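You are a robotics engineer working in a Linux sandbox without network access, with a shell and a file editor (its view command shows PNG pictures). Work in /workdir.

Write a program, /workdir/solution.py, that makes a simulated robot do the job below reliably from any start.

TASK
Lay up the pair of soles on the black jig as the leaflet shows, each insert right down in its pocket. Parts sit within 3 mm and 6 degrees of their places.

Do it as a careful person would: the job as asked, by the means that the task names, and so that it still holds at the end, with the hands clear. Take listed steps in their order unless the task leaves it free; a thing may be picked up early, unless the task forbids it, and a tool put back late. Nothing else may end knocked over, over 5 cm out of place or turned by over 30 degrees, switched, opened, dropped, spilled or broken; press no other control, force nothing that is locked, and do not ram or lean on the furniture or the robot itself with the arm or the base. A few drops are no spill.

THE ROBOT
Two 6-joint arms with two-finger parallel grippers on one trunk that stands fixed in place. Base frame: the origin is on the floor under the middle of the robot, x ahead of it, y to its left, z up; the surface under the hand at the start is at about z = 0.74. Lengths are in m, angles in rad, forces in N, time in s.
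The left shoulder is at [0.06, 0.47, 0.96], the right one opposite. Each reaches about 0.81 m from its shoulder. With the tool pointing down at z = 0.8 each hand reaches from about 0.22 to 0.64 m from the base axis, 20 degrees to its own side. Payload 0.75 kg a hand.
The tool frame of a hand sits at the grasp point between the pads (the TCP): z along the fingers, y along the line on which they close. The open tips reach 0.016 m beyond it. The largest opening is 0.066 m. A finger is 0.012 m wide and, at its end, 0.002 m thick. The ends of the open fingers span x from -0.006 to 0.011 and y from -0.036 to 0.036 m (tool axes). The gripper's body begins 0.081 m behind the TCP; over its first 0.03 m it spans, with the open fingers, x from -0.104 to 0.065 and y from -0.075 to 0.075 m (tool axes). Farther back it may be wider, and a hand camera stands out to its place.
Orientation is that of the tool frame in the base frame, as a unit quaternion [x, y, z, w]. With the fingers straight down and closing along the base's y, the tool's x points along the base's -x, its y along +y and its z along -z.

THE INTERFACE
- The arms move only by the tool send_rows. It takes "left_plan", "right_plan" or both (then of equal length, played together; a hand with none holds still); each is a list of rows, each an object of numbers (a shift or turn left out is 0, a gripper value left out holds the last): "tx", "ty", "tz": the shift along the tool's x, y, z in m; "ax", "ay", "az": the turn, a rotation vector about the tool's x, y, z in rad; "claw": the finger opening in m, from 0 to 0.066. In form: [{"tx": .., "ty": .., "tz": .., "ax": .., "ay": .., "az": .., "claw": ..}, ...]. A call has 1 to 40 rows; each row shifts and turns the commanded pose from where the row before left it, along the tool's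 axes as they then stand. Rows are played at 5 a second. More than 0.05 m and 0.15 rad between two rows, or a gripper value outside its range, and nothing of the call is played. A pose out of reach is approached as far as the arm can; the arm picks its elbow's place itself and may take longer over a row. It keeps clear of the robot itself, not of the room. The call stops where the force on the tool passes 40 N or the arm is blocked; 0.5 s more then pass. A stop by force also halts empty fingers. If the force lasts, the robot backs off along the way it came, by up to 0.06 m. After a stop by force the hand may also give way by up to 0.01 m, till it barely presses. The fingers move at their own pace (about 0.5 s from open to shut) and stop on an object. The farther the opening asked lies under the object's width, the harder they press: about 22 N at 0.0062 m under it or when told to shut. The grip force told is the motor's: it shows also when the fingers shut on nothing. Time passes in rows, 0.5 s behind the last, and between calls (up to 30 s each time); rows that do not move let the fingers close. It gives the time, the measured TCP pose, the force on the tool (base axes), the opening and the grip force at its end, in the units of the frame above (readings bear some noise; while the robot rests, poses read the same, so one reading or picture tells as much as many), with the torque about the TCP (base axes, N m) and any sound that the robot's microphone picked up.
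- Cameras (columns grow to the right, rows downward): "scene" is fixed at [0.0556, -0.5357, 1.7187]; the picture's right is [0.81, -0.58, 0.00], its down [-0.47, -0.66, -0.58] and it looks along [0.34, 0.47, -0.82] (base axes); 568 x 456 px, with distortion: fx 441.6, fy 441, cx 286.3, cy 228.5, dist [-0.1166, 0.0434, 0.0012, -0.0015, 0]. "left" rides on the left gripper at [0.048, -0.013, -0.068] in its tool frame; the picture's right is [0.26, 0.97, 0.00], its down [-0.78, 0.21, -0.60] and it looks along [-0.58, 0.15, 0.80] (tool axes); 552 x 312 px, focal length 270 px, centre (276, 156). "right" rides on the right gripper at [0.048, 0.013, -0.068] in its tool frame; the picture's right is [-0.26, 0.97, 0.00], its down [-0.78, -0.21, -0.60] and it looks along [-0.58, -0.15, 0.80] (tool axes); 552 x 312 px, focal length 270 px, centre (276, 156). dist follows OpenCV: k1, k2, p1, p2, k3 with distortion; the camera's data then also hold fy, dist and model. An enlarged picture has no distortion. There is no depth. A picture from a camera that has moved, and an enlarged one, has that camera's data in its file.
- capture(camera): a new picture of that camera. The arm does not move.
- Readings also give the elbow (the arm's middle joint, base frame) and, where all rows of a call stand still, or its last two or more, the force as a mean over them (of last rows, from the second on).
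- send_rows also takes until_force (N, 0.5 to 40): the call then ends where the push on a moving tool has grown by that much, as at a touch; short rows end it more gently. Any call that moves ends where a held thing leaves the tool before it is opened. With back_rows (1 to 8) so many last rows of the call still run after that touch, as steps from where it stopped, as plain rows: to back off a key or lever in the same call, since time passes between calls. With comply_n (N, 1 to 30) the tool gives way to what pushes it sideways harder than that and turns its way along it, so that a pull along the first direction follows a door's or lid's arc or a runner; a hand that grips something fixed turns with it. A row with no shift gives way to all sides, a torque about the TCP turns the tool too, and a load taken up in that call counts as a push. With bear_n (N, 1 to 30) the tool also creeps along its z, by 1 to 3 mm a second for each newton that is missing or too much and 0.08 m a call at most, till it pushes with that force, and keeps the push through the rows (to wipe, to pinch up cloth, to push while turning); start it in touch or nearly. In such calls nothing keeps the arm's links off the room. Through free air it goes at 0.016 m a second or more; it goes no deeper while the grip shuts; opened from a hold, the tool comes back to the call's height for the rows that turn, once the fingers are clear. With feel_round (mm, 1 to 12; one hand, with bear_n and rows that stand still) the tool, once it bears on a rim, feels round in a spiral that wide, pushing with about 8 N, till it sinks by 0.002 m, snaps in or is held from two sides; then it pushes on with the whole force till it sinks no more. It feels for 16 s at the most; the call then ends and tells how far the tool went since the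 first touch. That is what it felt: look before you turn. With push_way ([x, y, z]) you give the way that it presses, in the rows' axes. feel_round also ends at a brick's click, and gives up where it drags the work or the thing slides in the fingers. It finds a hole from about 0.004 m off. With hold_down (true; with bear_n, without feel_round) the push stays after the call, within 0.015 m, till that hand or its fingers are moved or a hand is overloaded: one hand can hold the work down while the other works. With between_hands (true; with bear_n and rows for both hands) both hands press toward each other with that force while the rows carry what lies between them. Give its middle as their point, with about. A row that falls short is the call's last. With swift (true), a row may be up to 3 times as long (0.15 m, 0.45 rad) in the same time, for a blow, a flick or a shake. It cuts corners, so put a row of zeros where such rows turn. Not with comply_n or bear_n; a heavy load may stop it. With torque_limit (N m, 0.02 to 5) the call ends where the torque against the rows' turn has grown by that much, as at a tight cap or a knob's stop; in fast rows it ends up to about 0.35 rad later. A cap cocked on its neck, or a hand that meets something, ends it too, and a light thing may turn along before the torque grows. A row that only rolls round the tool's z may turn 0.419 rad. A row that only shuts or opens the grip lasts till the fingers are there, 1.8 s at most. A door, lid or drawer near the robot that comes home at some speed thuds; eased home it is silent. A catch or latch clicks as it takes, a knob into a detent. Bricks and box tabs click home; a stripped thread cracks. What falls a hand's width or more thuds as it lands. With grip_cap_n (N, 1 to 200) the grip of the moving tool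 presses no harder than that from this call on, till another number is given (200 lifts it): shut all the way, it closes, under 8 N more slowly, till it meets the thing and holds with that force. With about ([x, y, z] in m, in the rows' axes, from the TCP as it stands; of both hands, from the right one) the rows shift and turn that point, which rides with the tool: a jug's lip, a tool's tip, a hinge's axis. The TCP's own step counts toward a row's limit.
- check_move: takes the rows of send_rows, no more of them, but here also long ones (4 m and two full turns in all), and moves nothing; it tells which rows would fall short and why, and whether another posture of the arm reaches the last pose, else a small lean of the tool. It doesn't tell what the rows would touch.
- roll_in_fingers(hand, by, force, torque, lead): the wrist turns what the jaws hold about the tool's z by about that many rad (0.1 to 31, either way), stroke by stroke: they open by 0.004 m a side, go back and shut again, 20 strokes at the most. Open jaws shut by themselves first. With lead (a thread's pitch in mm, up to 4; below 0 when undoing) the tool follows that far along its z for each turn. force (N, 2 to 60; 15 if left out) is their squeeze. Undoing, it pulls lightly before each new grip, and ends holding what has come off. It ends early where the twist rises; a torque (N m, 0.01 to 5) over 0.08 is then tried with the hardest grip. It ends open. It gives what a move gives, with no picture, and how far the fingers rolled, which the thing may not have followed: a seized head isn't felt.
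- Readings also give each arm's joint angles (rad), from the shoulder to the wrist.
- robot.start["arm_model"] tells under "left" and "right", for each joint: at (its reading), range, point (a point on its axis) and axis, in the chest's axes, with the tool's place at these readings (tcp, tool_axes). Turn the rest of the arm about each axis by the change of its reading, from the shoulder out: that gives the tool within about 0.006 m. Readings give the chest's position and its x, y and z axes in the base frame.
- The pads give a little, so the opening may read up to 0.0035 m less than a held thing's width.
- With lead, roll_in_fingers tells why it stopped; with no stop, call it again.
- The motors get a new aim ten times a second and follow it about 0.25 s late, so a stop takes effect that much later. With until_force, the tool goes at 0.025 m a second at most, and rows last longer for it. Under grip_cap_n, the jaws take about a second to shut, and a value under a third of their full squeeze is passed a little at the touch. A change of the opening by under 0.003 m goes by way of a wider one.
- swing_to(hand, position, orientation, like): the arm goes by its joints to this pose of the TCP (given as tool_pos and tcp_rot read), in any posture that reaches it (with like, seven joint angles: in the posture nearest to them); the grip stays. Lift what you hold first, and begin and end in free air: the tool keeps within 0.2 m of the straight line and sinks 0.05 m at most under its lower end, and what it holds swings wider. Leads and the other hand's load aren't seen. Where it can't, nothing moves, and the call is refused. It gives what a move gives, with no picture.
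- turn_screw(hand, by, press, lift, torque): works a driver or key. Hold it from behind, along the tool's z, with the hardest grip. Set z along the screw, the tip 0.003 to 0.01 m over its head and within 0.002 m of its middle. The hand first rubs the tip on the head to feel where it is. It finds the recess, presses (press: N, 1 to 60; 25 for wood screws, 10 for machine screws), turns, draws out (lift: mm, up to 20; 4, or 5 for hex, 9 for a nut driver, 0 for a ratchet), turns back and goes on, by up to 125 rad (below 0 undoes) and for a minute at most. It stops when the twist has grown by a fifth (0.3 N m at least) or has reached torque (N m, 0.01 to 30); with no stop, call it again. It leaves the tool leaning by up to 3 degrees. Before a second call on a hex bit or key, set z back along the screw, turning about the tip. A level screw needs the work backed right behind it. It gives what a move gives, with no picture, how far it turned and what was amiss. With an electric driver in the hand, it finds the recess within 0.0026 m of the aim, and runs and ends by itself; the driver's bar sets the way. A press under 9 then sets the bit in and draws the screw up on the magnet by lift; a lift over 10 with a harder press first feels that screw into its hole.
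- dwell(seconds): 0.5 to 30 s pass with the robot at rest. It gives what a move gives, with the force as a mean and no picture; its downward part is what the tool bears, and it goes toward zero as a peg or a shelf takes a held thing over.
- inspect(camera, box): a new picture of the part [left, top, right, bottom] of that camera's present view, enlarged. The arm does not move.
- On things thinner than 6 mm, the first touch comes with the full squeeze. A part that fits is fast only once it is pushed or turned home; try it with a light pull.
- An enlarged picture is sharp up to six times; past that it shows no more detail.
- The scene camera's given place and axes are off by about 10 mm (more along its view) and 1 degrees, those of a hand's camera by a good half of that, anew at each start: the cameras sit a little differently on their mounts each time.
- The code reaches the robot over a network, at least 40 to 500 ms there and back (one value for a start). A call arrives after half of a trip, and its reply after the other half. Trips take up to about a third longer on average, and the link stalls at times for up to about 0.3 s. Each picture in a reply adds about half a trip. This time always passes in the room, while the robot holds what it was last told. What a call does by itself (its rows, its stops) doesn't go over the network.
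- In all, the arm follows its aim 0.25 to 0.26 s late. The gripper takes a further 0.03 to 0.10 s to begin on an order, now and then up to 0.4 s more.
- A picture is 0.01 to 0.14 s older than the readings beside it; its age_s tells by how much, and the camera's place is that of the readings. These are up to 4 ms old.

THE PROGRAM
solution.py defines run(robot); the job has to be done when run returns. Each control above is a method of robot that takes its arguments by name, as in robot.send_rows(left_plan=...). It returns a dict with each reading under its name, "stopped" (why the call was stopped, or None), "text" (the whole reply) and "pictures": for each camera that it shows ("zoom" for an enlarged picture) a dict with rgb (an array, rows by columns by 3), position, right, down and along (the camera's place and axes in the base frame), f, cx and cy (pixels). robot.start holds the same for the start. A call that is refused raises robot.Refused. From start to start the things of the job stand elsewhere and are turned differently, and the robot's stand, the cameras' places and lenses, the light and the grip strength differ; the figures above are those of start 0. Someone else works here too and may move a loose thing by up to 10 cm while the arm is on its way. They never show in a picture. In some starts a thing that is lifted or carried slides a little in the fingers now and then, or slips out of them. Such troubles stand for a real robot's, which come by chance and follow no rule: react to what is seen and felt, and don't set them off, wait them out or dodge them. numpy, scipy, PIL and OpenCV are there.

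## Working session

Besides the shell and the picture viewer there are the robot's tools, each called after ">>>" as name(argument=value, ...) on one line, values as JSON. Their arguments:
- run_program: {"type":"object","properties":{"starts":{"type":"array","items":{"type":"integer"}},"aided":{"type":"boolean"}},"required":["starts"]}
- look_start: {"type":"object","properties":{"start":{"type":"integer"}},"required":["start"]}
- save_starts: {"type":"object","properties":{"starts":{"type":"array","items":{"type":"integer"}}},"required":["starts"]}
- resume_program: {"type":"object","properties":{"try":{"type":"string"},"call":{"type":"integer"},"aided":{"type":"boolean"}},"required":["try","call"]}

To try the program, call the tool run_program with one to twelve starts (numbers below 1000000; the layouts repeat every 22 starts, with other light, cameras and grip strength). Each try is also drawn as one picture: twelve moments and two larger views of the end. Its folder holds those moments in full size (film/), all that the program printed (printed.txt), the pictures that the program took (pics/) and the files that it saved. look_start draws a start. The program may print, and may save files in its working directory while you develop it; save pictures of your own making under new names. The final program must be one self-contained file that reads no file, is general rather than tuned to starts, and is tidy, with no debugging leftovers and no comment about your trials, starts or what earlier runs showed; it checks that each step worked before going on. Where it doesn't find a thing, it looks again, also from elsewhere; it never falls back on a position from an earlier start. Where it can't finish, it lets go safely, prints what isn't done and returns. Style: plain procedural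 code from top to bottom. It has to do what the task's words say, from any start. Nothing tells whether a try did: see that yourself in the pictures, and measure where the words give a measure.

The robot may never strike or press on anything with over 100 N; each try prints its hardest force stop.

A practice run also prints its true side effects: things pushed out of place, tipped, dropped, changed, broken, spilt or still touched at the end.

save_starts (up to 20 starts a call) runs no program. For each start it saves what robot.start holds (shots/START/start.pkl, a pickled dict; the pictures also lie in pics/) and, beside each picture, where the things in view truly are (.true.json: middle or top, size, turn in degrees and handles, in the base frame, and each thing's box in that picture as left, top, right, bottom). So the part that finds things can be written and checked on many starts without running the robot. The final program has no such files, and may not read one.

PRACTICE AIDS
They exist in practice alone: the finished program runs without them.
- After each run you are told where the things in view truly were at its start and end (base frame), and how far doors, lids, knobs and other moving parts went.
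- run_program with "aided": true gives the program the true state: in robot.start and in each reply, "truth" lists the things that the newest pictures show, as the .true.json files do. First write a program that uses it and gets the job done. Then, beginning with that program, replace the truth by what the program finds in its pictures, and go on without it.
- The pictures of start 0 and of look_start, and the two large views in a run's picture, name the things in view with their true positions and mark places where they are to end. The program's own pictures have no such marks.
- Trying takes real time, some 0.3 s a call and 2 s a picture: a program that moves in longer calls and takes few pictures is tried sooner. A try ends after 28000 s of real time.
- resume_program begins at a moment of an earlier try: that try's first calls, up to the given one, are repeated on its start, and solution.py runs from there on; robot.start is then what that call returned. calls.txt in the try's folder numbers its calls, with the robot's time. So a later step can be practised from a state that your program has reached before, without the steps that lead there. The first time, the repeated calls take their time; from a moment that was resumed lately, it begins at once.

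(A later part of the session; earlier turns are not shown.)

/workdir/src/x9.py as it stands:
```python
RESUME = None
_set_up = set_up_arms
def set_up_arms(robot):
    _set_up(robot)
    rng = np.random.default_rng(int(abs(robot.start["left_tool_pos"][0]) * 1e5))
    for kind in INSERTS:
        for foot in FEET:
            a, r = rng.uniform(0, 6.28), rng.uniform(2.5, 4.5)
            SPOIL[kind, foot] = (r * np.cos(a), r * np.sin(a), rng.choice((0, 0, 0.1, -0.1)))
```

```bash
cd /workdir && cat src/f_plan.py
```

```text
# ---------------------------------------------------------------- getting about

CRUISE = TABLE + 0.07
FINGERTIP = np.array((0.002, 0, 0.0155))
# Outer corners of the hand camera and of the gripper's body, in the tool frame.
HOUSING = MM * np.array([(x, y, z) for x, half, z in (
    (67, 30, -55), (30, 75, -81), (-30, 75, -81), (-70, 25, -90), (-100, 25, -94), (-110, 25, -115))
    for y in (-half, 0, half)])


def hand_points(width):
    corners = finger_corners(width)
    tips = [corners[:, 0] + share * (corners[:, 1] - corners[:, 0])
            for share in (0, 0.07, 0.15, 0.27, 0.45, 0.7, 1)]
    return np.vstack([np.reshape(tips, (-1, 3)), corners[:, 2:].reshape(-1, 3), HOUSING])


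def body_points(hand):
    """Points of the hand and of what it holds."""
    points, load = hand_points(OPEN), arms[hand]["load"]
    if load is None:
        return points
    outline = SHAPES[load["name"]]["outline"][::4]
    return np.vstack([points, apply(inverse(load["grip"]), np.c_[outline, np.zeros(len(outline))])])


def nearest_joints(hand, tool, near):
    """Allowed joints that come closest to a pose without a full turn of the wrist."""
    slack = np.array((0.08, 0.08, 0.3, 0.08, 0.08, 0.08))
    return np.clip(near + wrapped(joints_for(hand, tool) - near), LOWEST - slack, HIGHEST + slack)


def slopes(hand, joints):
    """How the tool shifts and turns with each joint."""
    frames = links(hand, joints)
    axes = np.stack([frames[i][..., :3, axis] for i, axis in enumerate((2, 1, 1, 0, 1, 0))], -1)
    levers = np.stack([(frames[-1] - frame)[..., :3, 3] for frame in frames[:-1]], -1)
    return np.cross(axes, levers, axis=-2), axes


def route(hand, start, goal):
    """Joint waypoints above all that lies about, clear of the leaflet, with a load kept level."""
    share = np.linspace(0, 1, 17)[:, None]
    path = straight = start + share * (goal - start)
    first, last = tool_pose(hand, np.array([start, goal]))
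    places = first[:3, 3] + share * (last - first)[:3, 3]
    body, load = body_points(hand), arms[hand]["load"]
    back = np.maximum(np.maximum(apply(first, body)[:, 0].max() - 0.15 * share[:, 0], BACK),
                      apply(last, body)[:, 0].max() - 0.15 * (1 - share[:, 0]))
    for turn in range(14):
        tools = tool_pose(hand, path)
        points = apply(tools, body)
        if turn > 2:
            floor = np.where(points[..., 0] < FRONT + 0.02, PLATFORM + 0.035, CRUISE)
            places[:, 2] += 0.7 * np.maximum(floor - points[..., 2], 0).max(axis=1)
            places[:, 0] -= 0.7 * np.maximum(points[..., 0].max(axis=1) - back, 0)
        shifts, turns = slopes(hand, path)
        rows, misses = [shifts / 0.01, np.tile(np.eye(6) / 0.4, (len(path), 1, 1))], [
            (places - tools[:, :3, 3]) / 0.01, (straight - path) / 0.4]
        if load:
            up = tools[:, :3, :3] @ load["grip"][2, :3]
            rows.append(turns[:, :2] / 0.15)
            misses.append(np.cross(up, (0, 0, 1))[:, :2] / 0.15)
        step = np.linalg.pinv(np.hstack(rows)) @ np.hstack(misses)[..., None]
        bend = path - straight + np.clip(0.7 * step[..., 0], -0.2, 0.2)
        bend[[0, -1]] = 0
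        bend[:, 3:] = ndimage.gaussian_filter1d(bend[:, 3:], 0.8, axis=0, mode="nearest")
        path = np.clip(straight + bend, np.minimum(LOWEST, straight), np.maximum(HIGHEST, straight))
    return [*path[1:-1], goal]


def column(hand, joints):
    """Joint waypoints from a posture straight up to the height for travel."""
    tool = tool_pose(hand, joints)
    rise = CRUISE - apply(tool, body_points(hand))[:, 2].min()
    return [nearest_joints(hand, raised(tool, height), joints)
            for height in np.linspace(0, max(rise, 0), 4)]


def travel(hand, tool, claw=None):
    """Go up, over and down to a pose. Tells whether the hand got there."""
    arm, goal = arms[hand], joints_for(hand, tool)
    if not allowed(goal, -0.08):
        note("not allowed", hand, goal)
        return False
    up, down = column(hand, arm["aim"]), column(hand, goal)[::-1]
    legs = [(up, 0.5), (route(hand, up[-1], down[0]), 0.8 if arm["load"] else 1), (down, 0.4)]
    return move(hand, legs, rest=2, claw=claw)


def glide(hand, shift, turn=(0, 0, 0), pace=0.2, **options):
    """Shift and turn the tool's aim a little, in the bench's axes."""
    aim = tool_pose(hand, arms[hand]["aim"])
    aim = pose(aim[:3, 3] + shift, turn) @ pose(-aim[:3, 3]) @ aim
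    return move(hand, [([nearest_joints(hand, aim, arms[hand]["aim"])], pace)], rest=2, **options)


def way_to(hand, tool):
    return tool[:3, 3] - tool_pose(hand)[:3, 3]


def on_slope(hand, tool, height):
    """A pose on a slanting way down to another, along which every joint turns one way only.

    Friction then holds the joints back by the same amount all along."""
    joints = joints_for(hand, tool)
    out, side, up = spin(2, joints[0])[:3, :3].T
    rolls = [joints_for(hand, pose(5 * MM * way) @ tool)[3] - joints[3] for way in (up, side)]
    slant = 0.36 * np.sin(joints[2] / 2) * out + np.copysign(0.3, np.prod(rolls)) * side
    return pose(height * up + max(height - 5.5 * MM, 0) * slant) @ tool


def poise(hand, tool, **options):
    """Go to the upper part of the slope down to a pose."""
    first, second = (nearest_joints(hand, on_slope(hand, tool, height), arms[hand]["aim"])
                     for height in (0.055, 0.026))
    return move(hand, [([first], 0.5), ([second], 0.2)], rest=2, **options)


def home_in(hand, tool):
    """Come down the slope to just over a pose, making up for the lag on the way."""
    turn = Rotation.from_matrix(tool[:3, :3] @ tool_pose(hand)[:3, :3].T).as_rotvec()
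    for step, goal in enumerate(MM * np.array((14, 7, 2, 2, 2))):
        height = -way_to(hand, tool)[2]
        if step > 2 and height < 4.5 * MM:
            break
        goal = max(goal, height / 2 - 2 * MM)
        if not glide(hand, way_to(hand, on_slope(hand, tool, goal)), turn * (step == 0)):
            return False
    return True


def rise(hand, height, **options):
    """Lift the hand; the shoulder goes first, since friction holds it back the longest."""
    ahead = np.array((0, -0.012, 0, 0, 0, 0))
    path = [nearest_joints(hand, raised(tool_pose(hand), up), arms[hand]["joints"]) + ahead
            for up in (4 * MM, height / 2, height)]
    return move(hand, [(path[:1], 0.2), (path[1:], 0.4)], rest=2, **options)


# ---------------------------------------------------------------- choosing grips

LEANS = (-0.15, 0.1, 0.3, 0.42, 0.52, 0.61, 0.7)
# How high above a part's underside the fingertips take it.
TIP_HEIGHT = {"outsole": 4 * MM, "midsole": 10 * MM, "cushion": 5.5 * MM,
              "shank": 2.3 * MM, "pad": 4 * MM}


def kind_of(name):
    return name.split()[-1]


def grips_of(name):
    """All grips on a part: the hand, the tool's pose in the part's frame, the width, a cost,
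    and a further cost of setting the part into its place with that grip."""
    kind = kind_of(name)
    if kind == "cushion":
        holds = [((0, 0), 0, 0, 0)]
    elif kind == "shank":
        holds = [((x * MM, 0), 0, abs(x) / 10, 0) for x in (0, -7, 7, -15, 15)]
        holds.append(((0, 0), np.pi / 2, 3, np.inf))
    elif kind == "pad":
        holds = [((0, 0), np.radians(angle), cost, 8 * cost) for angle, cost in (
            (0, 0), (90, 0), (28, 0.6), (152, 0.6), (45, 1), (135, 1), (60, 1.2), (120, 1.2))]
    else:
        side = FEET[name.split()[0]]
        holds = [((-31.8 * MM, -7.8 * MM * side), turn - 0.037 * side, 0, 0) for turn in (0, np.pi)]
    grips = []
    for (middle, heading, cost, slack), lean, hand in itertools.product(holds, LEANS, HANDS):
        tool = pointing(heading, lean, True)
        tool[:3, 3] = (*middle, TIP_HEIGHT[kind] + 3.5 * MM * abs(lean)) - tool[:3, :3] @ FINGERTIP
        outline = (SHAPES[name]["outline"] - middle) @ spin(2, heading)[:2, :2]
        width = np.ptp(outline[np.abs(outline[:, 0]) < 5 * MM, 1])
        grips.append({"hand": hand, "tool": tool, "width": width, "hold": (hand, middle, heading),
                      "cost": cost + 2.5 * (lean - 0.42) ** 2 + 3 * max(lean - 0.55, 0),
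                      "slack": slack})
    return grips


def opening(grip):
    return min(grip["width"] + 10 * MM, OPEN)


def alike(name, places):
    """All the poses in which a part looks as it does in these."""
    turns = SHAPES[name]["turns"]
    return places[..., None, :, :] @ spin(2, np.arange(turns) * 2 * np.pi / turns)


def grip_costs(grip, places, heights):
    """How awkward a grip is on a part in these poses; infinite where it can't be had."""
    hand, tools = grip["hand"], places.reshape(-1, 4, 4) @ grip["tool"]
    joints = joints_for(hand, np.array([tools, raised(tools, 0.07)]), exact=False)
    room = np.minimum(joints - LOWEST, HIGHEST - joints).min(axis=0)
    costs = np.sum(np.maximum(1 - room / (0.1, 0.1, 0.3, 0.2, 0.3, 0.15), 0) ** 2, axis=1) * 3
    costs[room.min(axis=1) < 0] = np.inf
    if heights is not None:
        possible = np.isfinite(costs)
        points = apply(tools[possible], hand_points(opening(grip)))
        margins = np.where(np.arange(points.shape[1]) < 56, 0.5 * MM, 6 * MM)
        overlap = (heights[cells(points)] + margins - points[..., 2]).max(axis=1, initial=0)
        costs[possible] += np.minimum(overlap, 0.012) / MM * 1.5
    return costs.reshape(places.shape[:-2])


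def free_spots(name, heights, jig_too):
    """Poses in which a part can be laid down clear of everything."""
    thing, small = SHAPES[name], name in INSERTS
    yaws = np.arange(0, 2 * np.pi / thing["turns"] - 0.01, np.pi / 12)
    outline = thing["outline"][::2]
    margin = 25 * MM if small else 7 * MM
    grown = outline + margin * normals(outline)
    points = np.vstack([np.c_[grown * share, 0 * grown[:, 0]] for share in (1, 0.8, 0.6, 0.4, 0.15)])
    spots = []
    for level, box, step in [(TABLE, (0.29, 0.63, -0.5, 0.45), 0.03)] + [
            (JIG_TOP, jig_box(), 0.02 if small else 0.01)] * jig_too:
        bearing = np.abs(heights - level) < MM
        clear = ndimage.binary_erosion(heights < level + MM, iterations=2)
        for x, y in itertools.product(np.arange(*box[:2], step), np.arange(*box[2:], step)):
            if bearing[cells(np.array((x, y)))]:
                places = pose((x, y, level)) @ spin(2, yaws)
                under = cells(apply(places, points))
                spots.extend(places[clear[under].all(axis=1) & (bearing[under].mean(axis=1) > 0.85)])
    return np.reshape(spots, (-1, 4, 4))


def plan(part, target, set_aside=False):
    """The next carry toward a target: grip, where it takes the part and where it leaves it.

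    Where no grip serves at both ends, the part is laid down on the way and taken anew."""
    name, grips = part["name"], grips_of(part["name"])
    heights = relief(part)
    wider = ndimage.maximum_filter(heights, 3)
    starts, ends = alike(name, part["pose"]), alike(name, target)
    taking = np.array([grip_costs(grip, starts, wider) for grip in grips])
    for failed, start in part["failed"]:
        same = [(grip["hold"] == failed["hold"]) * (1 + np.allclose(grip["tool"], failed["tool"]))
                for grip in grips]
        taking += np.outer(same, length(between(start, starts)[:, 3:]) < 0.5)
    leaving = np.array([grip_costs(grip, ends, None) + grip["cost"] for grip in grips])
    leaving += [[grip["slack"]] for grip in grips]
    to_go = leaving.min(axis=1)
    totals = taking.min(axis=1) + to_go + (np.inf if set_aside else 0)
    best = totals.argmin()
    end = ends[leaving[best].argmin()], True
    if totals[best] > 4:
        places = free_spots(name, heights, jig_too=not set_aside)
        spots = alike(name, places)
        at_spots = np.array([grip_costs(grip, spots, wider) + grip["cost"] / 2 for grip in grips])
        there = at_spots.min(axis=2)
        detour = 4 + 3 * (length(places[:, :2, 3] - part["pose"][:2, 3])
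                          + length(places[:, :2, 3] - target[:2, 3]))
        for _ in range(2):
            by_spot = there + (there + to_go[:, None]).min(axis=0) + detour
            to_go = np.minimum(to_go, by_spot.min(axis=1, initial=np.inf))
        by_spot += taking.min(axis=1)[:, None]
        if by_spot.min(initial=np.inf) < totals[best]:
            best, spot = np.unravel_index(by_spot.argmin(), by_spot.shape)
            totals[best], end = by_spot.min(), (spots[spot, at_spots[best, spot].argmin()], False)
    note("plan", name, grips[best]["hand"], f"cost {totals[best]:.1f} take {taking[best].min():.1f} lean {np.arccos(-grips[best]['tool'][2, 2]):.2f}", end[1], end[0][:3, 3], round(yaw_of(end[0]), 2))
    if np.isfinite(totals[best]):
        return grips[best], starts[taking[best].argmin()], *end
```

```bash
cd /workdir && cat src/g_handle.py
```

```text
# ---------------------------------------------------------------- looking at parts

def look_at(name, expected, pictures):
    """Where a part lies, seen from close by, or None."""
    fit = locate(name, expected, leeway(name, 0.02, 0.008, 0.15, 0.3), pictures,
                 (20, 14, 10, 6, 4, 2.5, 2))
    note("  look", name, len(pictures), f"fit {fit['fit']:.2f} seen {fit['seen']:.2f} wider {fit['wider']*1000:.2f}", between(expected, fit["pose"]) * 1000, f"z {fit['pose'][2,3]:.4f}")
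    return fit["pose"] if fit["fit"] > 0.6 and fit["seen"] > 0.25 * len(pictures) else None


def use(hand):
    """Get the other hand out of the way."""
    if world.get("busy", hand) != hand:
        park(world["busy"])
    world["busy"] = hand


def views_of(point, hand, distance, spread):
    """Pictures of a place from either side of it."""
    use(hand)
    pictures, way = [], point[:2] - arms[hand]["shoulder"][:2]
    turns = np.array([pointing(np.arctan2(way[1], way[0]) + turn, lean, True)
                      for turn in (0, -0.3, 0.3) for lean in (0.45, 0.55, 0.3, 0.7, 0.1)])
    for side in (-spread, spread):
        tools = pose((*(side * way[::-1] * (-1, 1) / length(way)), 0)) @ viewpoint(
            hand, point, distance, turns)
        tools = tools[allowed(joints_for(hand, tools), 0.05)]
        if len(tools) and travel(hand, tools[0], OPEN):
            pictures.append(photo(hand))
    return pictures


def nearer_hand(point):
    return HANDS[int(point[1] < 0)]


def find(part):
    """Look for a part round where it was last, and then all over the bench."""
    world["tag"] = "find"
    if part["last seen"] is not None:
        x, y = np.clip(part["last seen"][:2], (0.3, -0.5), (0.64, 0.45))
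        pictures = views_of(np.array((x, y, TABLE)), nearer_hand((x, y)), 0.3, 0.05)
        if pictures:
            box = max(x - 0.16, WORK_AREA[0]), x + 0.16, y - 0.2, y + 0.2
            part["pose"] = likeliest(part, pictures, box)
    for shift, least in ((0.03, 0.25), (-0.03, 0.1)):
        if part["pose"] is None:
            pictures = []
            for hand in HANDS:
                use(hand)
                pictures += survey(hand, shift)
            part["pose"] = likeliest(part, pictures, WORK_AREA, least)
    return part["pose"] is not None


def lose(part, point):
    part.update({"pose": None, "last seen": point, "failed": []})


# ---------------------------------------------------------------- taking and laying parts

# How far over its seat a part's underside first meets the pins or the rim of its recess.
ENTRY = {"outsole": 10 * MM, "midsole": 13 * MM, "cushion": 11.2 * MM,
         "shank": 6.4 * MM, "pad": 8.6 * MM}
# How high the pins' foot or the rim lies over the seat where the fingers come down.
LEDGE = {"outsole": 0, "midsole": 10.6 * MM, "cushion": 10.6 * MM,
         "shank": 5.2 * MM, "pad": 7.9 * MM}
SETTLED = np.array((0.001, 0.001, FIXED, FIXED, FIXED, 0.005, FIXED))
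PROUD = 1.4 * MM
DOWN = np.array((0, 0, -1))


def aside(hand, tool, distance, height):
    """A pose higher up and shifted across the fingers, toward the hand's shoulder."""
    across = tool[:2, 1] / length(tool[:2, 1])
    side = np.sign(across @ (arms[hand]["shoulder"] - tool[:3, 3])[:2])
    return pose((*(distance * side * across), height)) @ tool


def tips_height(tool, width):
    return apply(tool, finger_corners(width)[:, 0])[..., 2].min()


def holds(hand):
    return abs(arms[hand]["width"] - arms[hand]["load"]["width"] + 1.5 * MM) < 5 * MM


def held_pose(hand, joints=None):
    return tool_pose(hand, joints) @ inverse(arms[hand]["load"]["grip"])


def let_go(hand, height=0.03):
    """Open the fingers a little and draw the hand up."""
    send(hand, [{"claw": min(arms[hand]["width"] + 7 * MM, OPEN)}, {"tx": 0.0}])
    arms[hand]["load"] = None
    rise(hand, height)


def dropped(part, hand):
    """Whether the part has left the fingers; it is then lost."""
    if holds(hand):
        return False
    note("  DROPPED", arms[hand]["width"])
    lose(part, held_pose(hand)[:3, 3])
    let_go(hand)
    return True


def lower(hand, tool, entry):
    """Come down to a pose, the last part of the way straight."""
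    if home_in(hand, raised(tool, entry)):
        for _ in range(3):
            if way_to(hand, tool)[2] < -0.8 * MM:
                glide(hand, DOWN * -way_to(hand, tool)[2])


def take(part, grip, place):
    """Look at a part, grip it and lift it. Tells whether the hand holds it."""
    name, hand, arm = part["name"], grip["hand"], arms[grip["hand"]]
    use(hand)
    part["failed"].append((grip, place))
    if not travel(hand, aside(hand, place @ grip["tool"], 0.04, 0.085), OPEN):
        return False
    world["tag"] = "take far"
    pictures = [photo(hand)]
    seen = look_at(name, place, pictures)
    if seen is not None:
        entry = SHAPES[name]["height"].mean() - TIP_HEIGHT[kind_of(name)] + 1 * MM
        poise(hand, raised(pose((*(seen - place)[:2, 3], 0)) @ place @ grip["tool"], entry))
        world["tag"] = "take near"
        pictures.append(photo(hand))
        seen = look_at(name, seen, pictures)
    if seen is None:
        part["ghosts"].append(place[:3, 3])
        lose(part, place[:3, 3])
        return False
    part["pose"] = seen = flat(seen, seen[2, 3]) if tilt_of(seen) < 0.06 else seen
    moved = between(place, seen)
    if length(moved[:3]) > 0.012 or length(moved[3:]) > 0.15:
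        note("  moved", moved * 1000)
        part["failed"].pop()
        return False

    tool = seen @ grip["tool"]
    tips = apply(tool, finger_corners(opening(grip))[:, 0]).reshape(-1, 3)
    tool = raised(tool, np.clip(np.max(relief(part)[cells(tips)] - tips[:, 2]), 0, entry - 2 * MM))
    send(hand, [{"claw": float(opening(grip))}])
    lower(hand, tool, entry)
    miss = way_to(hand, tool)
    if length(miss[:2]) > 3.5 * MM or miss[2] < -2 * MM:
        note("  blocked", miss * 1000)
        rise(hand, 0.04)
        return False
    send(hand, [{"claw": 0.0}, {"tx": 0.0}])
    arm["load"] = {"name": name, "grip": inverse(seen) @ tool_pose(hand), "width": grip["width"]}
    note("  gripped", -miss * 1000, -way_to(hand, tool) * 1000, f"width {arm['width']*1000:.1f} of {grip['width']*1000:.1f}")
    if holds(hand):
        rise(hand, 0.03)
    if not holds(hand):
        note("  NOT HELD", arm["width"])
        let_go(hand)
        return False
    part["failed"] = []
    return True


def weigh_grip(hand):
    """Take a picture and measure in it how the part sits in the fingers."""
    picture, load = photo(hand), arms[hand]["load"]
    expected = held_pose(hand)
    fit = locate(load["name"], expected, leeway(load["name"], 0.005, 0.001, 0.06, 0.1), [picture],
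                 (20, 14, 10, 6, 4, 2.5, 2))
    note("  held", f"fit {fit['fit']:.2f} seen {fit['seen']:.2f} wider {fit['wider']*1000:.2f}", between(expected, fit["pose"]) * 1000)
    if fit["fit"] > 0.5:
        load["grip"] = inverse(fit["pose"]) @ tool_pose(hand)
    return dict(picture, covers=[(SHAPES[load["name"]], held_pose(hand))])


def lay_down(part, hand, spot):
    """Carry the part to a free spot and leave it there. Tells whether it got there."""
    load = arms[hand]["load"]
    travel(hand, raised(spot, 0.045) @ load["grip"])
    if dropped(part, hand):
        return False
    world["tag"] = "lay"
    weigh_grip(hand)
    if poise(hand, raised(spot, 2 * MM) @ load["grip"]):
        home_in(hand, raised(spot, 2 * MM) @ load["grip"])
    for _ in range(2):
        height = held_pose(hand)[2, 3] - spot[2, 3]
        if height > 1 * MM and holds(hand):
            glide(hand, DOWN * (min(height, 6 * MM) + 1 * MM))
    if dropped(part, hand):
        return False
    note("  laid", between(spot, held_pose(hand)) * 1000)
    part["pose"] = flat(held_pose(hand), spot[2, 3])
    let_go(hand)
    return True


def base_of(name, foot):
    """What a part is laid on."""
    below = {"outsole": "jig", "midsole": "outsole"}.get(kind_of(name), "midsole")
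    return world["board"] if below == "jig" else world["laid"][below, foot]


def seat_of(name, foot):
    """Where a part belongs."""
    side = FEET[foot]
    if name in INSERTS:
        offset = POCKETS[name] * (1, side, 1)
    elif kind_of(name) == "midsole":
        offset = (0, 0, OUTSOLE_FLOOR)
    else:
        offset = (0, -side * NEST_SPACING / 2, JIG_SIZE[2])
    return base_of(name, foot)["pose"] @ pose(offset)


def sight_base(name, foot, pictures):
    """Measure where the thing under a part's seat is. Tells whether to go on relying on it."""
    base = base_of(name, foot)
    thing = SHAPES[base["name"]]
    if name in INSERTS:
        thing = midsole_shape(foot, [kind for kind in POCKETS if (kind, foot) not in world["laid"]])
    fit = track(thing, base["pose"], SETTLED, pictures, (8, 5, 3, 2))
    note("  seat", f"fit {fit['fit']:.2f} seen {fit['seen']:.2f}", between(base["pose"], fit["pose"]) * 1000)
    if fit["fit"] > 0.65:
        base["pose"] = fit["pose"]
    elif fit["seen"] > 0.1 and base["checks left"] > 0:
        base["astray"] = True
    return not base["astray"]


def nearest_alike(name, place, near):
    """Of the poses in which a part looks as it does in this one, the nearest to another."""
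    if name == "cushion":
        return place @ spin(2, yaw_of(inverse(place) @ near))
    options = alike(name, place)
    return options[length(between(near, options)[:, 3:]).argmin()]


def insert(part, hand, foot, seat):
    """Carry the part over its seat, line it up by sight, lower it in and let go.

    Tells whether it was let go there. If the seat is not as it should be, the part goes back."""
    name, kind, load = part["name"], kind_of(part["name"]), arms[hand]["load"]
    world["tag"] = "insert"
    travel(hand, aside(hand, seat @ load["grip"], 0.04 if name in INSERTS else 0.08, 0.07))
    if dropped(part, hand):
        return False
    pictures = [weigh_grip(hand)]
    for tolerance in MM * np.array((0.7, 0.8, 0.9, 1.1, 1.4, np.inf)):
        poise(hand, raised(seat, ENTRY[kind]) @ load["grip"])
        if dropped(part, hand):
            return False
        pictures = [pictures[0], weigh_grip(hand)]
        if not sight_base(name, foot, pictures):
            lay_down(part, hand, part["pose"])
            return False
        seat = spoil(name, foot, nearest_alike(name, seat_of(name, foot), seat))
        home_in(hand, raised(seat, ENTRY[kind]) @ load["grip"])
        note("  over", between(seat, held_pose(hand)) * 1000)
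        if spoiled(name, foot) or length(between(seat, held_pose(hand))[:2]) < tolerance:
            break
        rise(hand, 0.02)
    depth = max(LEDGE[kind] - tips_height(load["grip"], arms[hand]["width"]), 0)
    if holds(hand):
        glide(hand, DOWN * (held_pose(hand)[2, 3] - seat[2, 3] - depth + 1.5 * MM), pace=0.1)
        note("  in", between(seat, held_pose(hand)) * 1000, f"depth {depth*1000:.1f}")
    if dropped(part, hand):
        return False
    part["pose"] = nearest_alike(name, seat_of(name, foot), seat)
    let_go(hand)
    return True


# ---------------------------------------------------------------- seating parts

def pressing_point(name, foot):
    """Where on a part's top the fingertips press it down."""
    if name in INSERTS:
        return np.array((0, 0, INSERTS[name][3]))
    if kind_of(name) == "outsole":
        return np.array((-0.032, -0.008 * FEET[foot], OUTSOLE_FLOOR))
    return np.array((-0.032, 0.008 * FEET[foot], midsole_top(-0.032)))


def fingertips_at(tool, point):
    """A tool pose, shifted so that the lowest edge of the shut fingertips is at a point."""
    tips = apply(tool, finger_corners(0)[:, 0]).reshape(-1, 3)
    return pose(point - tips[tips[:, 2] < tips[:, 2].min() + 1.5 * MM].mean(axis=0)) @ tool


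def reach_for(point, way=None):
    """An easy hand and tool pose for a point, if possible with the fingers closing along a way."""
    places, grips = alike("cushion", pose(point)), grips_of("cushion")
    costs = np.array([grip_costs(grip, places, None) + grip["cost"]
                      + 2 * (grip["hand"] != world["busy"]) for grip in grips])
    near = np.array([arms[grip["hand"]]["joints"][5] for grip in grips])
    rolls = np.array([joints_for(grip["hand"], places @ grip["tool"], False)[:, 5] for grip in grips])
    costs += 0.1 * np.abs(rolls - near[:, None])
    if way is not None:
        costs += 15 * (1 - np.abs(places[:, :3, 1] @ way))
    best, heading = np.unravel_index(costs.argmin(), costs.shape)
    use(grips[best]["hand"])
    return grips[best]["hand"], fingertips_at(places[heading] @ grips[best]["tool"], point)


def press(hand, tool):
    """Press down with the shut fingertips. Tells how high over this pose they came to rest."""
    travel(hand, on_slope(hand, tool, 0.055), claw=0)
    poise(hand, tool)
    for height in (0.014, 0.007):
        glide(hand, way_to(hand, on_slope(hand, tool, height)))
    glide(hand, way_to(hand, raised(tool, -0.005)), pace=0.1)
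    if way_to(hand, tool)[2] < -0.8 * MM:
        note("  pressing", -way_to(hand, tool) * 1000, world["reply"][hand + "_ft_force"])
        glide(hand, DOWN * 0.004, pace=0.1)
    note("  pressed", -way_to(hand, tool) * 1000, world["reply"][hand + "_ft_force"])
    height = -way_to(hand, tool)[2]
    rise(hand, 0.03)
    return height


def nudge(point, way):
    """Push along a way, just past a point, with one finger: by closing the hand a little."""
    hand, tool = reach_for(point + 0.022 * way, way)
    closing = tool[:3, 1] * np.sign(tool[:3, 1] @ way)
    tool = fingertips_at(tool, point + 0.0225 * closing)
    travel(hand, on_slope(hand, tool, 0.06), claw=OPEN)
    poise(hand, raised(tool, 6 * MM))
    lower(hand, tool, 6 * MM)
    note("  nudge", hand, way, closing, -way_to(hand, tool) * 1000)
    send(hand, [{"claw": width} for width in (0.06, 0.054, 0.048, 0.044, 0.04, 0.04, 0.04)])
    note("  nudged", arms[hand]["width"], -way_to(hand, tool) * 1000)
    let_go(hand)


def overhang(name, foot, pictures):
    """How far an insert stands out over each point of its pocket's rim; not a number if unseen."""
    rim, layers = pocket_rim(name, foot, SHAPES[name]["colour"][0], hole=False), []
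    outward = np.cross(rim["along"], (0, 0, 1))
    for picture in pictures:
        sight_base(name, foot, [picture])
        in_camera = inverse(camera_of(picture)) @ base_of(name, foot)["pose"]
        points, pixels, across, _, found = match_edges(
            rim, in_camera, picture, clear_view(picture), 16)
        here, beyond = (project(picture, apply(in_camera, points + k * outward)) for k in (0, MM))
        out = MM * np.sum((pixels - here) * across, axis=1) / np.sum((beyond - here) * across, axis=1)
        layers.append(np.ma.masked_array(out, ~found))
    return np.ma.mean(np.ma.stack(layers), axis=0).filled(np.nan)


def press_and_look(name, foot):
    """Press on a part in its place. Returns how proud it felt, and two pictures of it."""
    hand, tool = reach_for(apply(seat_of(name, foot), pressing_point(name, foot)[None])[0])
    proud, pictures = press(hand, tool), []
    world["tag"] = "check"
    for side in (0.03, -0.03):
        goal = aside(hand, tool, side, 0.05 if name in INSERTS else 0.11)
        move(hand, [([nearest_joints(hand, goal, arms[hand]["aim"])], 0.6)], rest=2, claw=OPEN)
        pictures.append(photo(hand))
    return proud, pictures


def seat_sole(part, foot):
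    """Press a sole home. Tells whether it lies flat in its place."""
    name = part["name"]
    proud, pictures = press_and_look(name, foot)
    seat, rim = seat_of(name, foot), np.c_[SHAPES[name]["outline"], SHAPES[name]["height"]]
    part["pose"] = look_at(name, seat, pictures)
    if part["pose"] is None:
        lose(part, seat[:3, 3])
        return False
    off = apply(part["pose"], rim) - apply(seat, rim)
    note("  CHECK", name, f"side {length(off[:, :2]).max()*1000:.1f} up {off[:, 2].max()*1000:.1f} mean {off[:, 2].mean()*1000:.1f} proud {proud*1000:.1f}", truth_of(part))
    if length(off[:, :2]).max() > 6 * MM or off[:, 2].max() > 3.5 * MM or proud > 2 * PROUD:
        return False
    part["pose"] = track(SHAPES[name], seat, 2 * SETTLED, pictures, (8, 5, 3, 2))["pose"]
    return True


def seat_insert(part, foot):
    """Press an insert home; where it rides on the rim, push it off that.

    Tells whether it is right down in its pocket."""
    name = part["name"]
    rim = pocket_rim(name, foot, BRIGHT, hole=False)
    for attempt in range(7):
        proud, pictures = press_and_look(name, foot)
        out = overhang(name, foot, pictures)
        near = np.mean(np.isfinite(out)) > 0.6
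        out = ndimage.median_filter(np.nan_to_num(out, nan=-MM), 5, mode="wrap")
        note("  CHECK", name, foot, f"near {near} out {out.max()*1000:.1f} at {SHAPES[name]['outline'][out.argmax()]*1000} mean {out.mean()*1000:.1f} proud {proud*1000:.1f}", truth_of(part))
        if base_of(name, foot)["astray"] or not near or proud < -2 * PROUD or out.max() > 7 * MM:
            break
        if proud < PROUD * (1 + attempt / 8) and out.max() < 1 * MM:
            return True
        base, worst = base_of(name, foot)["pose"], out.argmax()
        nudge(apply(base, rim["top"])[worst] - DOWN * INSERTS[name][3] / 2,
              base[:3, :3] @ np.cross((0, 0, 1), rim["along"][worst]))
    part["pose"] = look_at(name, part["pose"], pictures)
    if part["pose"] is None:
        lose(part, seat_of(name, foot)[:3, 3])
    return False
```

```bash
cd /workdir && cat src/h_run.py x5.py x9.py; cat t23.py t24.py t25.py
```

```text
# ---------------------------------------------------------------- the job

ATTEMPTS = 25


def get_ready():
    """Calibrate the arms and find the parts. Tells whether the jig was found."""
    overview, close_ups, sightings = [], [], []
    for hand in HANDS:
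        park(hand)
    for hand in HANDS:
        use(hand)
        for shift in (0, 0.03, -0.03):
            world["tag"] = "survey"
            pictures = survey(hand, shift)
            world["tag"] = "jig"
            jig_pictures = calibrate(hand, pictures, sightings)
            if len(jig_pictures) > 5:
                break
        else:
            return False
        sight_fingertips(hand, pictures)
        note_table_colour(hand, pictures)
        overview, close_ups = overview + pictures, close_ups + jig_pictures
    world["board"] = {"name": "jig", "pose": world["jig"], "astray": False, "checks left": 0}
    world["parts"] = [{"name": name, "pose": None, "last seen": None, "failed": [], "ghosts": [],
                       "astray": False, "checks left": 2}
                      for name in list(SHAPES)[1:] + list(INSERTS)]
    for part in world["parts"]:
        part["pose"] = likeliest(part, overview + close_ups * (part["name"] == "shank"), WORK_AREA)
    for part in world["parts"]:
        if part["pose"] is None:
            find(part)
    map_ground(overview)
    return True


def carry(part, foot):
    """Move a part one step toward its place on a foot, or with no foot out of the way.

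    Tells whether it was let go in its place."""
    target = seat_of(part["name"], foot) if foot else raised(world["jig"], 0.03)
    step = plan(part, target, set_aside=not foot)
    if step is None:
        part["ghosts"].append(part["pose"][:3, 3])
        lose(part, part["pose"][:3, 3])
        return False
    grip, start, end, last = step
    if not take(part, grip, start):
        return False
    if last:
        return insert(part, grip["hand"], foot, end)
    lay_down(part, grip["hand"], end)
    return False


def set_aside(part):
    """See to it that a part lies neither on the jig nor on a sole. Tells whether that worked."""
    for _ in range(ATTEMPTS):
        if part["pose"] is None and not find(part):
            return False
        if not on_jig(part["pose"], 0.01) and not (
                part["name"] in INSERTS and soles_under(part, part["pose"][:3, 3])):
            return True
        carry(part, None)
    return False


def lay(part, foot, placed=False):
    """Bring a part into its place on one foot and seat it there. Tells whether that worked."""
    base, seat = base_of(part["name"], foot), seat_insert if part["name"] in INSERTS else seat_sole
    for _ in range(ATTEMPTS):
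        if base["astray"]:
            base.update({"astray": False, "checks left": base["checks left"] - 1})
            if not lay(base, foot, placed=True):
                return False
        elif placed:
            if seat(part, foot):
                return True
            placed = base["astray"] and part["pose"] is not None
        elif part["pose"] is not None or find(part):
            placed = carry(part, foot)
        else:
            return False
    return False


def lay_up():
    """Clear the jig and lay the parts in the leaflet's order, as far as that works."""
    for part in lying_parts()[::-1]:
        if not world["laid"] and not set_aside(part):
            return
    for kind, (foot, side) in itertools.product(TIP_HEIGHT, FEET.items()):
        if (kind, foot) in world["laid"]: continue
        checkpoint(foot + " " + kind)
        free = [part for part in world["parts"] if part["name"] in (kind, f"{foot} {kind}")
                and not any(part is other for other in world["laid"].values())]
        part = min(free, key=lambda each: 1 if each["pose"] is None else side * each["pose"][1, 3])
        if not lay(part, foot):
            return
        world["laid"][kind, foot] = part


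def run(robot):
    robot = Spy(robot)
    try:
        if RESUME:
            restore(robot, RESUME)
        else:
            set_up_arms(robot)
            world["laid"] = {}
            if not get_ready(): return
            checkpoint("ready")
        lay_up()
        for hand in HANDS:
            park(hand)
        for kind, foot in itertools.product(TIP_HEIGHT, FEET):
            if (kind, foot) not in world["laid"]:
                print(f"Not done: the {foot} {kind} is not in its place.")
    finally:
        dump()
from off import *
from t4 import NAMES
import time
def patches(name, picture, height):
    long, wide, radius, _ = INSERTS[name]
    log = cv2.GaussianBlur(np.log(np.float32(picture["rgb"]) + 20), (0, 0), SIG)
    slope = np.sqrt(np.mean(np.square(np.gradient(log, axis=(0, 1))), axis=3).sum(axis=0))
    camera, mask = camera_of(picture), clear_view(picture)
    rays = np.dstack([(np.moveaxis(np.indices(mask.shape)[::-1], 0, -1) - picture["middle"]) / picture["focus"], np.ones(mask.shape)]) @ camera[:3, :3].T
    ground = camera[:2, 3] + rays[..., :2] * ((height - camera[2, 3]) / np.minimum(rays[..., 2:], -0.3))
    out = []
    for level in LEVELS:
        count, labels, stats, _ = cv2.connectedComponentsWithStats(np.uint8(slope < level) & mask, connectivity=4)
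        for i in np.flatnonzero((stats[:, 4] > 100) & (stats[:, 4] < 20000)):
            x, y, w, h, area = stats[i]
            part = np.uint8(labels[y:y + h, x:x + w] == i)
            shade = np.log((np.median(picture["rgb"][y:y + h, x:x + w][part > 0], axis=0) + 1) / arms[picture["hand"]]["table"])
            contour = max(cv2.findContours(part, cv2.RETR_EXTERNAL, cv2.CHAIN_APPROX_NONE)[0], key=len)[:, 0]
            pts = np.float32(ground[contour[:, 1] + y, contour[:, 0] + x] / MM)
            (cx, cy), (a, b), ang = cv2.minAreaRect(pts)
            if a < b: a, b, ang = b, a, ang + 90
            out.append((cx * MM, cy * MM, a, b, ang, cv2.contourArea(pts) / max(a * b, 1), level, shade, camera[2,3]-height))
    return out
SIG=0.8;LEVELS=(0.008,0.012,0.018,0.027,0.04,0.06)
if __name__=='__main__':
  rows=[];t0=time.time();N=0
  for run in sys.argv[1:]:
    L=load(run)
    if 'table' not in arms['left']:
        for h in HANDS: note_table_colour(h,[p for p in L if p['hand']==h and p['tag']=='survey'])
    for p in L:
        if p['tag'] in('insert','lay') or not p['truth']: continue
        for t in p['truth']:
            if t['name']!='arch shank': continue
            T=pose(t['centre'],(0,0,np.radians(t['yaw'])))
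            T[:3,3]+= world['jig'][:3,3]*(1,1,0)-((.482 if world['jig'][0,3]<.5 else .532),-.05,0)
            px=project(p,apply(inverse(camera_of(p))@T,np.c_[SHAPES['shank']['outline']*1.1,np.zeros(48)]))
            if sample(clear_view(p),px[None]).min()<.5: continue
            N+=1
            C=[c for c in patches('shank',p,t['centre'][2]+.003) if np.hypot(c[0]-T[0,3],c[1]-T[1,3])<.012]
            C.sort(key=lambda c:((c[2]-56)/5)**2+((c[3]-12)/3)**2+((c[5]-.92)/.08)**2)
            rows.append((run,p['n'],p['tag'],t['centre'][2],t['tilt'],C[0] if C else None))
  print(N,time.time()-t0)
  pickle.dump(rows,open('tmp/rows.pkl','wb'))
  for z0,z1 in ((.74,.745),(.745,.752),(.752,.76),(.76,.775),(.775,.8)):
    R=[r for r in rows if z0<=r[3]<z1];G=[r[5] for r in R if r[5] and 46<r[5][2]<66 and 7<r[5][3]<19 and r[5][5]>.72]
    print(z0,len(R),len(G))
    if G:
      A=np.array([(g[2],g[3],g[5],g[6],g[7].mean(),g[7][2]-g[7][0],g[7][1]-g[7].mean()) for g in G]);print(np.percentile(A,(1,10,50,90,99),axis=0))
from t23 import *
rows=[];N={k:0 for k in INSERTS};hit={k:0 for k in INSERTS}
for run in sys.argv[1:]:
    L=load(run)
    if 'table' not in arms['left']:
        for h in HANDS: note_table_colour(h,[p for p in L if p['hand']==h and p['tag']=='survey'])
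    for p in L:
        if p['tag'] in('insert','lay') or not p['truth']: continue
        if p['tag']=='find' and p['n']%3: continue
        off=world['jig'][:3,3]*(1,1,0)-((.482 if world['jig'][0,3]<.5 else .532),-.05,0)
        cam=camera_of(p)
        C=patches('shank',p,.76)
        C=[c for c in C if 24<c[2]<75 and 6<c[3]<50 and c[5]>.65]
        for c in C:
            lab=None;k=1
            for t in p['truth']:
                name={v:k for k,v in NAMES.items()}.get(t['name'])
                if name in INSERTS:
                    top=t['centre'][2]+INSERTS[name][3]/2;s=(cam[2,3]-top)/(cam[2,3]-.76)
                    xy=cam[:2,3]+s*(np.array(c[:2])-cam[:2,3])
                    if length(xy-np.add(t['centre'],off)[:2])<.006: lab=name;k=s
            rows.append((run,p['n'],lab,c[0],c[1],c[2]*k,c[3]*k,c[5],c[6],c[7].mean(),c[7][2]-c[7][0],c[7][1]-c[7].mean()))
pickle.dump(rows,open('tmp/rows.pkl','wb'))
import pickle,numpy as np,collections
np.set_printoptions(precision=3,suppress=True,linewidth=200)
R=pickle.load(open('tmp/rows.pkl','rb'))
for name in ('cushion','shank','pad'):
    A=np.array([r[5:] for r in R if r[2]==name]);print(name,len(A));print(np.percentile(A,(1,10,50,90,99),axis=0))
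F=[r for r in R if r[2] is None and 44<r[5]<68 and 7<r[6]<19 and r[7]>.72 and .2<r[3]<.74]
print(len(F))
seen=set()
for r in F:
    if abs(r[10]-.26)<.1 and (r[0],r[1],round(r[3],2)) not in seen: seen.add((r[0],r[1],round(r[3],2)));print(r[0],r[1],np.array(r[3:]))
print(np.histogram([r[10] for r in F],np.arange(-.3,.6,.05)))cat: x5.py: No such file or directory
cat: x9.py: No such file or directory
```

```bash
cd /workdir && cat src/x5.py src/x9.py; ls runs | tail -40; ls runs/022_start5 | head -50; cat t15.py; cat t4.py | head -20
```

```text
RESUME = None
RESUME = None
_set_up = set_up_arms
def set_up_arms(robot):
    _set_up(robot)
    rng = np.random.default_rng(int(abs(robot.start["left_tool_pos"][0]) * 1e5))
    for kind in INSERTS:
        for foot in FEET:
            a, r = rng.uniform(0, 6.28), rng.uniform(2.5, 4.5)
            SPOIL[kind, foot] = (r * np.cos(a), r * np.sin(a), rng.choice((0, 0, 0.1, -0.1)))
004_start0
005_start0
005_start4
006_start0
006_start4
006_start6
006_start7
007_start10
008_start0
008_start10
008_start4
009_start0
009_start1
009_start10
009_start2
009_start3
009_start5
009_start8
009_start9
010_start0
010_start3
011_start0
012_start0
013_start0
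014_start0
015_start0
016_start0
016_start4
017_start0
017_start1
017_start3
018_start1
019_start1
020_start1
020_start3
021_start0
022_start1
022_start2
022_start3
022_start5
calls.txt
film
film.png
log.pkl
notes.txt
pics
printed.txt
solution.py
state130.pkl
state190.pkl
state229.pkl
state343.pkl
state383.pkl
state416.pkl
state449.pkl
state68.pkl
from off import *
from t4 import truths,NAMES
import time
for s in map(int,sys.argv[1:]):
    L=load(f'009_start{s}');P=[p for p in L if p['tag']=='survey'];T=truths(L);t0=time.time()
    for h in HANDS: note_table_colour(h,[p for p in P if p['hand']==h])
    world["laid"]={};world["parts"] = [{"name": name, "pose": None, "last seen": None, "failed": [], "ghosts": []} for name in list(SHAPES)[1:] + list(INSERTS)]
    for part in world["parts"]:
        part["pose"] = likeliest(part, L if part["name"] == "shank" else P, WORK_AREA)
        d=min(np.linalg.norm(part['pose'][:2,3]-u['centre'][:2]) for u in T if u['name']==NAMES[part['name']]) if part['pose'] is not None else 9
        if d>.02: print('   WRONG',d)
    print(s,time.time()-t0)
from off import *
import time
NAMES={'left outsole':'left-foot outsole','right outsole':'right-foot outsole','left midsole':'left-foot midsole','right midsole':'right-foot midsole','cushion':'heel cushion','shank':'arch shank','pad':'forefoot pad'}
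def truths(L):
    T=[]
    for p in L:
        for t in p['truth'] or []:
            if not any(u['name']==t['name'] and np.linalg.norm(np.subtract(u['centre'],t['centre']))<.004 for u in T): T.append(t)
    return T
def colour(th,T,P):
    pts=np.c_[th['outline']*.6,th['height']];o=[]
    for p in P:
        px=project(p,apply(inverse(camera_of(p))@T,pts))[None];ok=sample(clear_view(p),px)[0]>.5
        o.append(sample(p['rgb'],px)[0][ok])
    return np.median(np.vstack(o),axis=0)
if __name__=='__main__':
  for s in map(int,sys.argv[1:]):
    L=load(f'009_start{s}');P=[p for p in L if p['tag']=='survey'];T=truths(L)
    for k,nm in NAMES.items():
        th=SHAPES[k];t=time.time()
```

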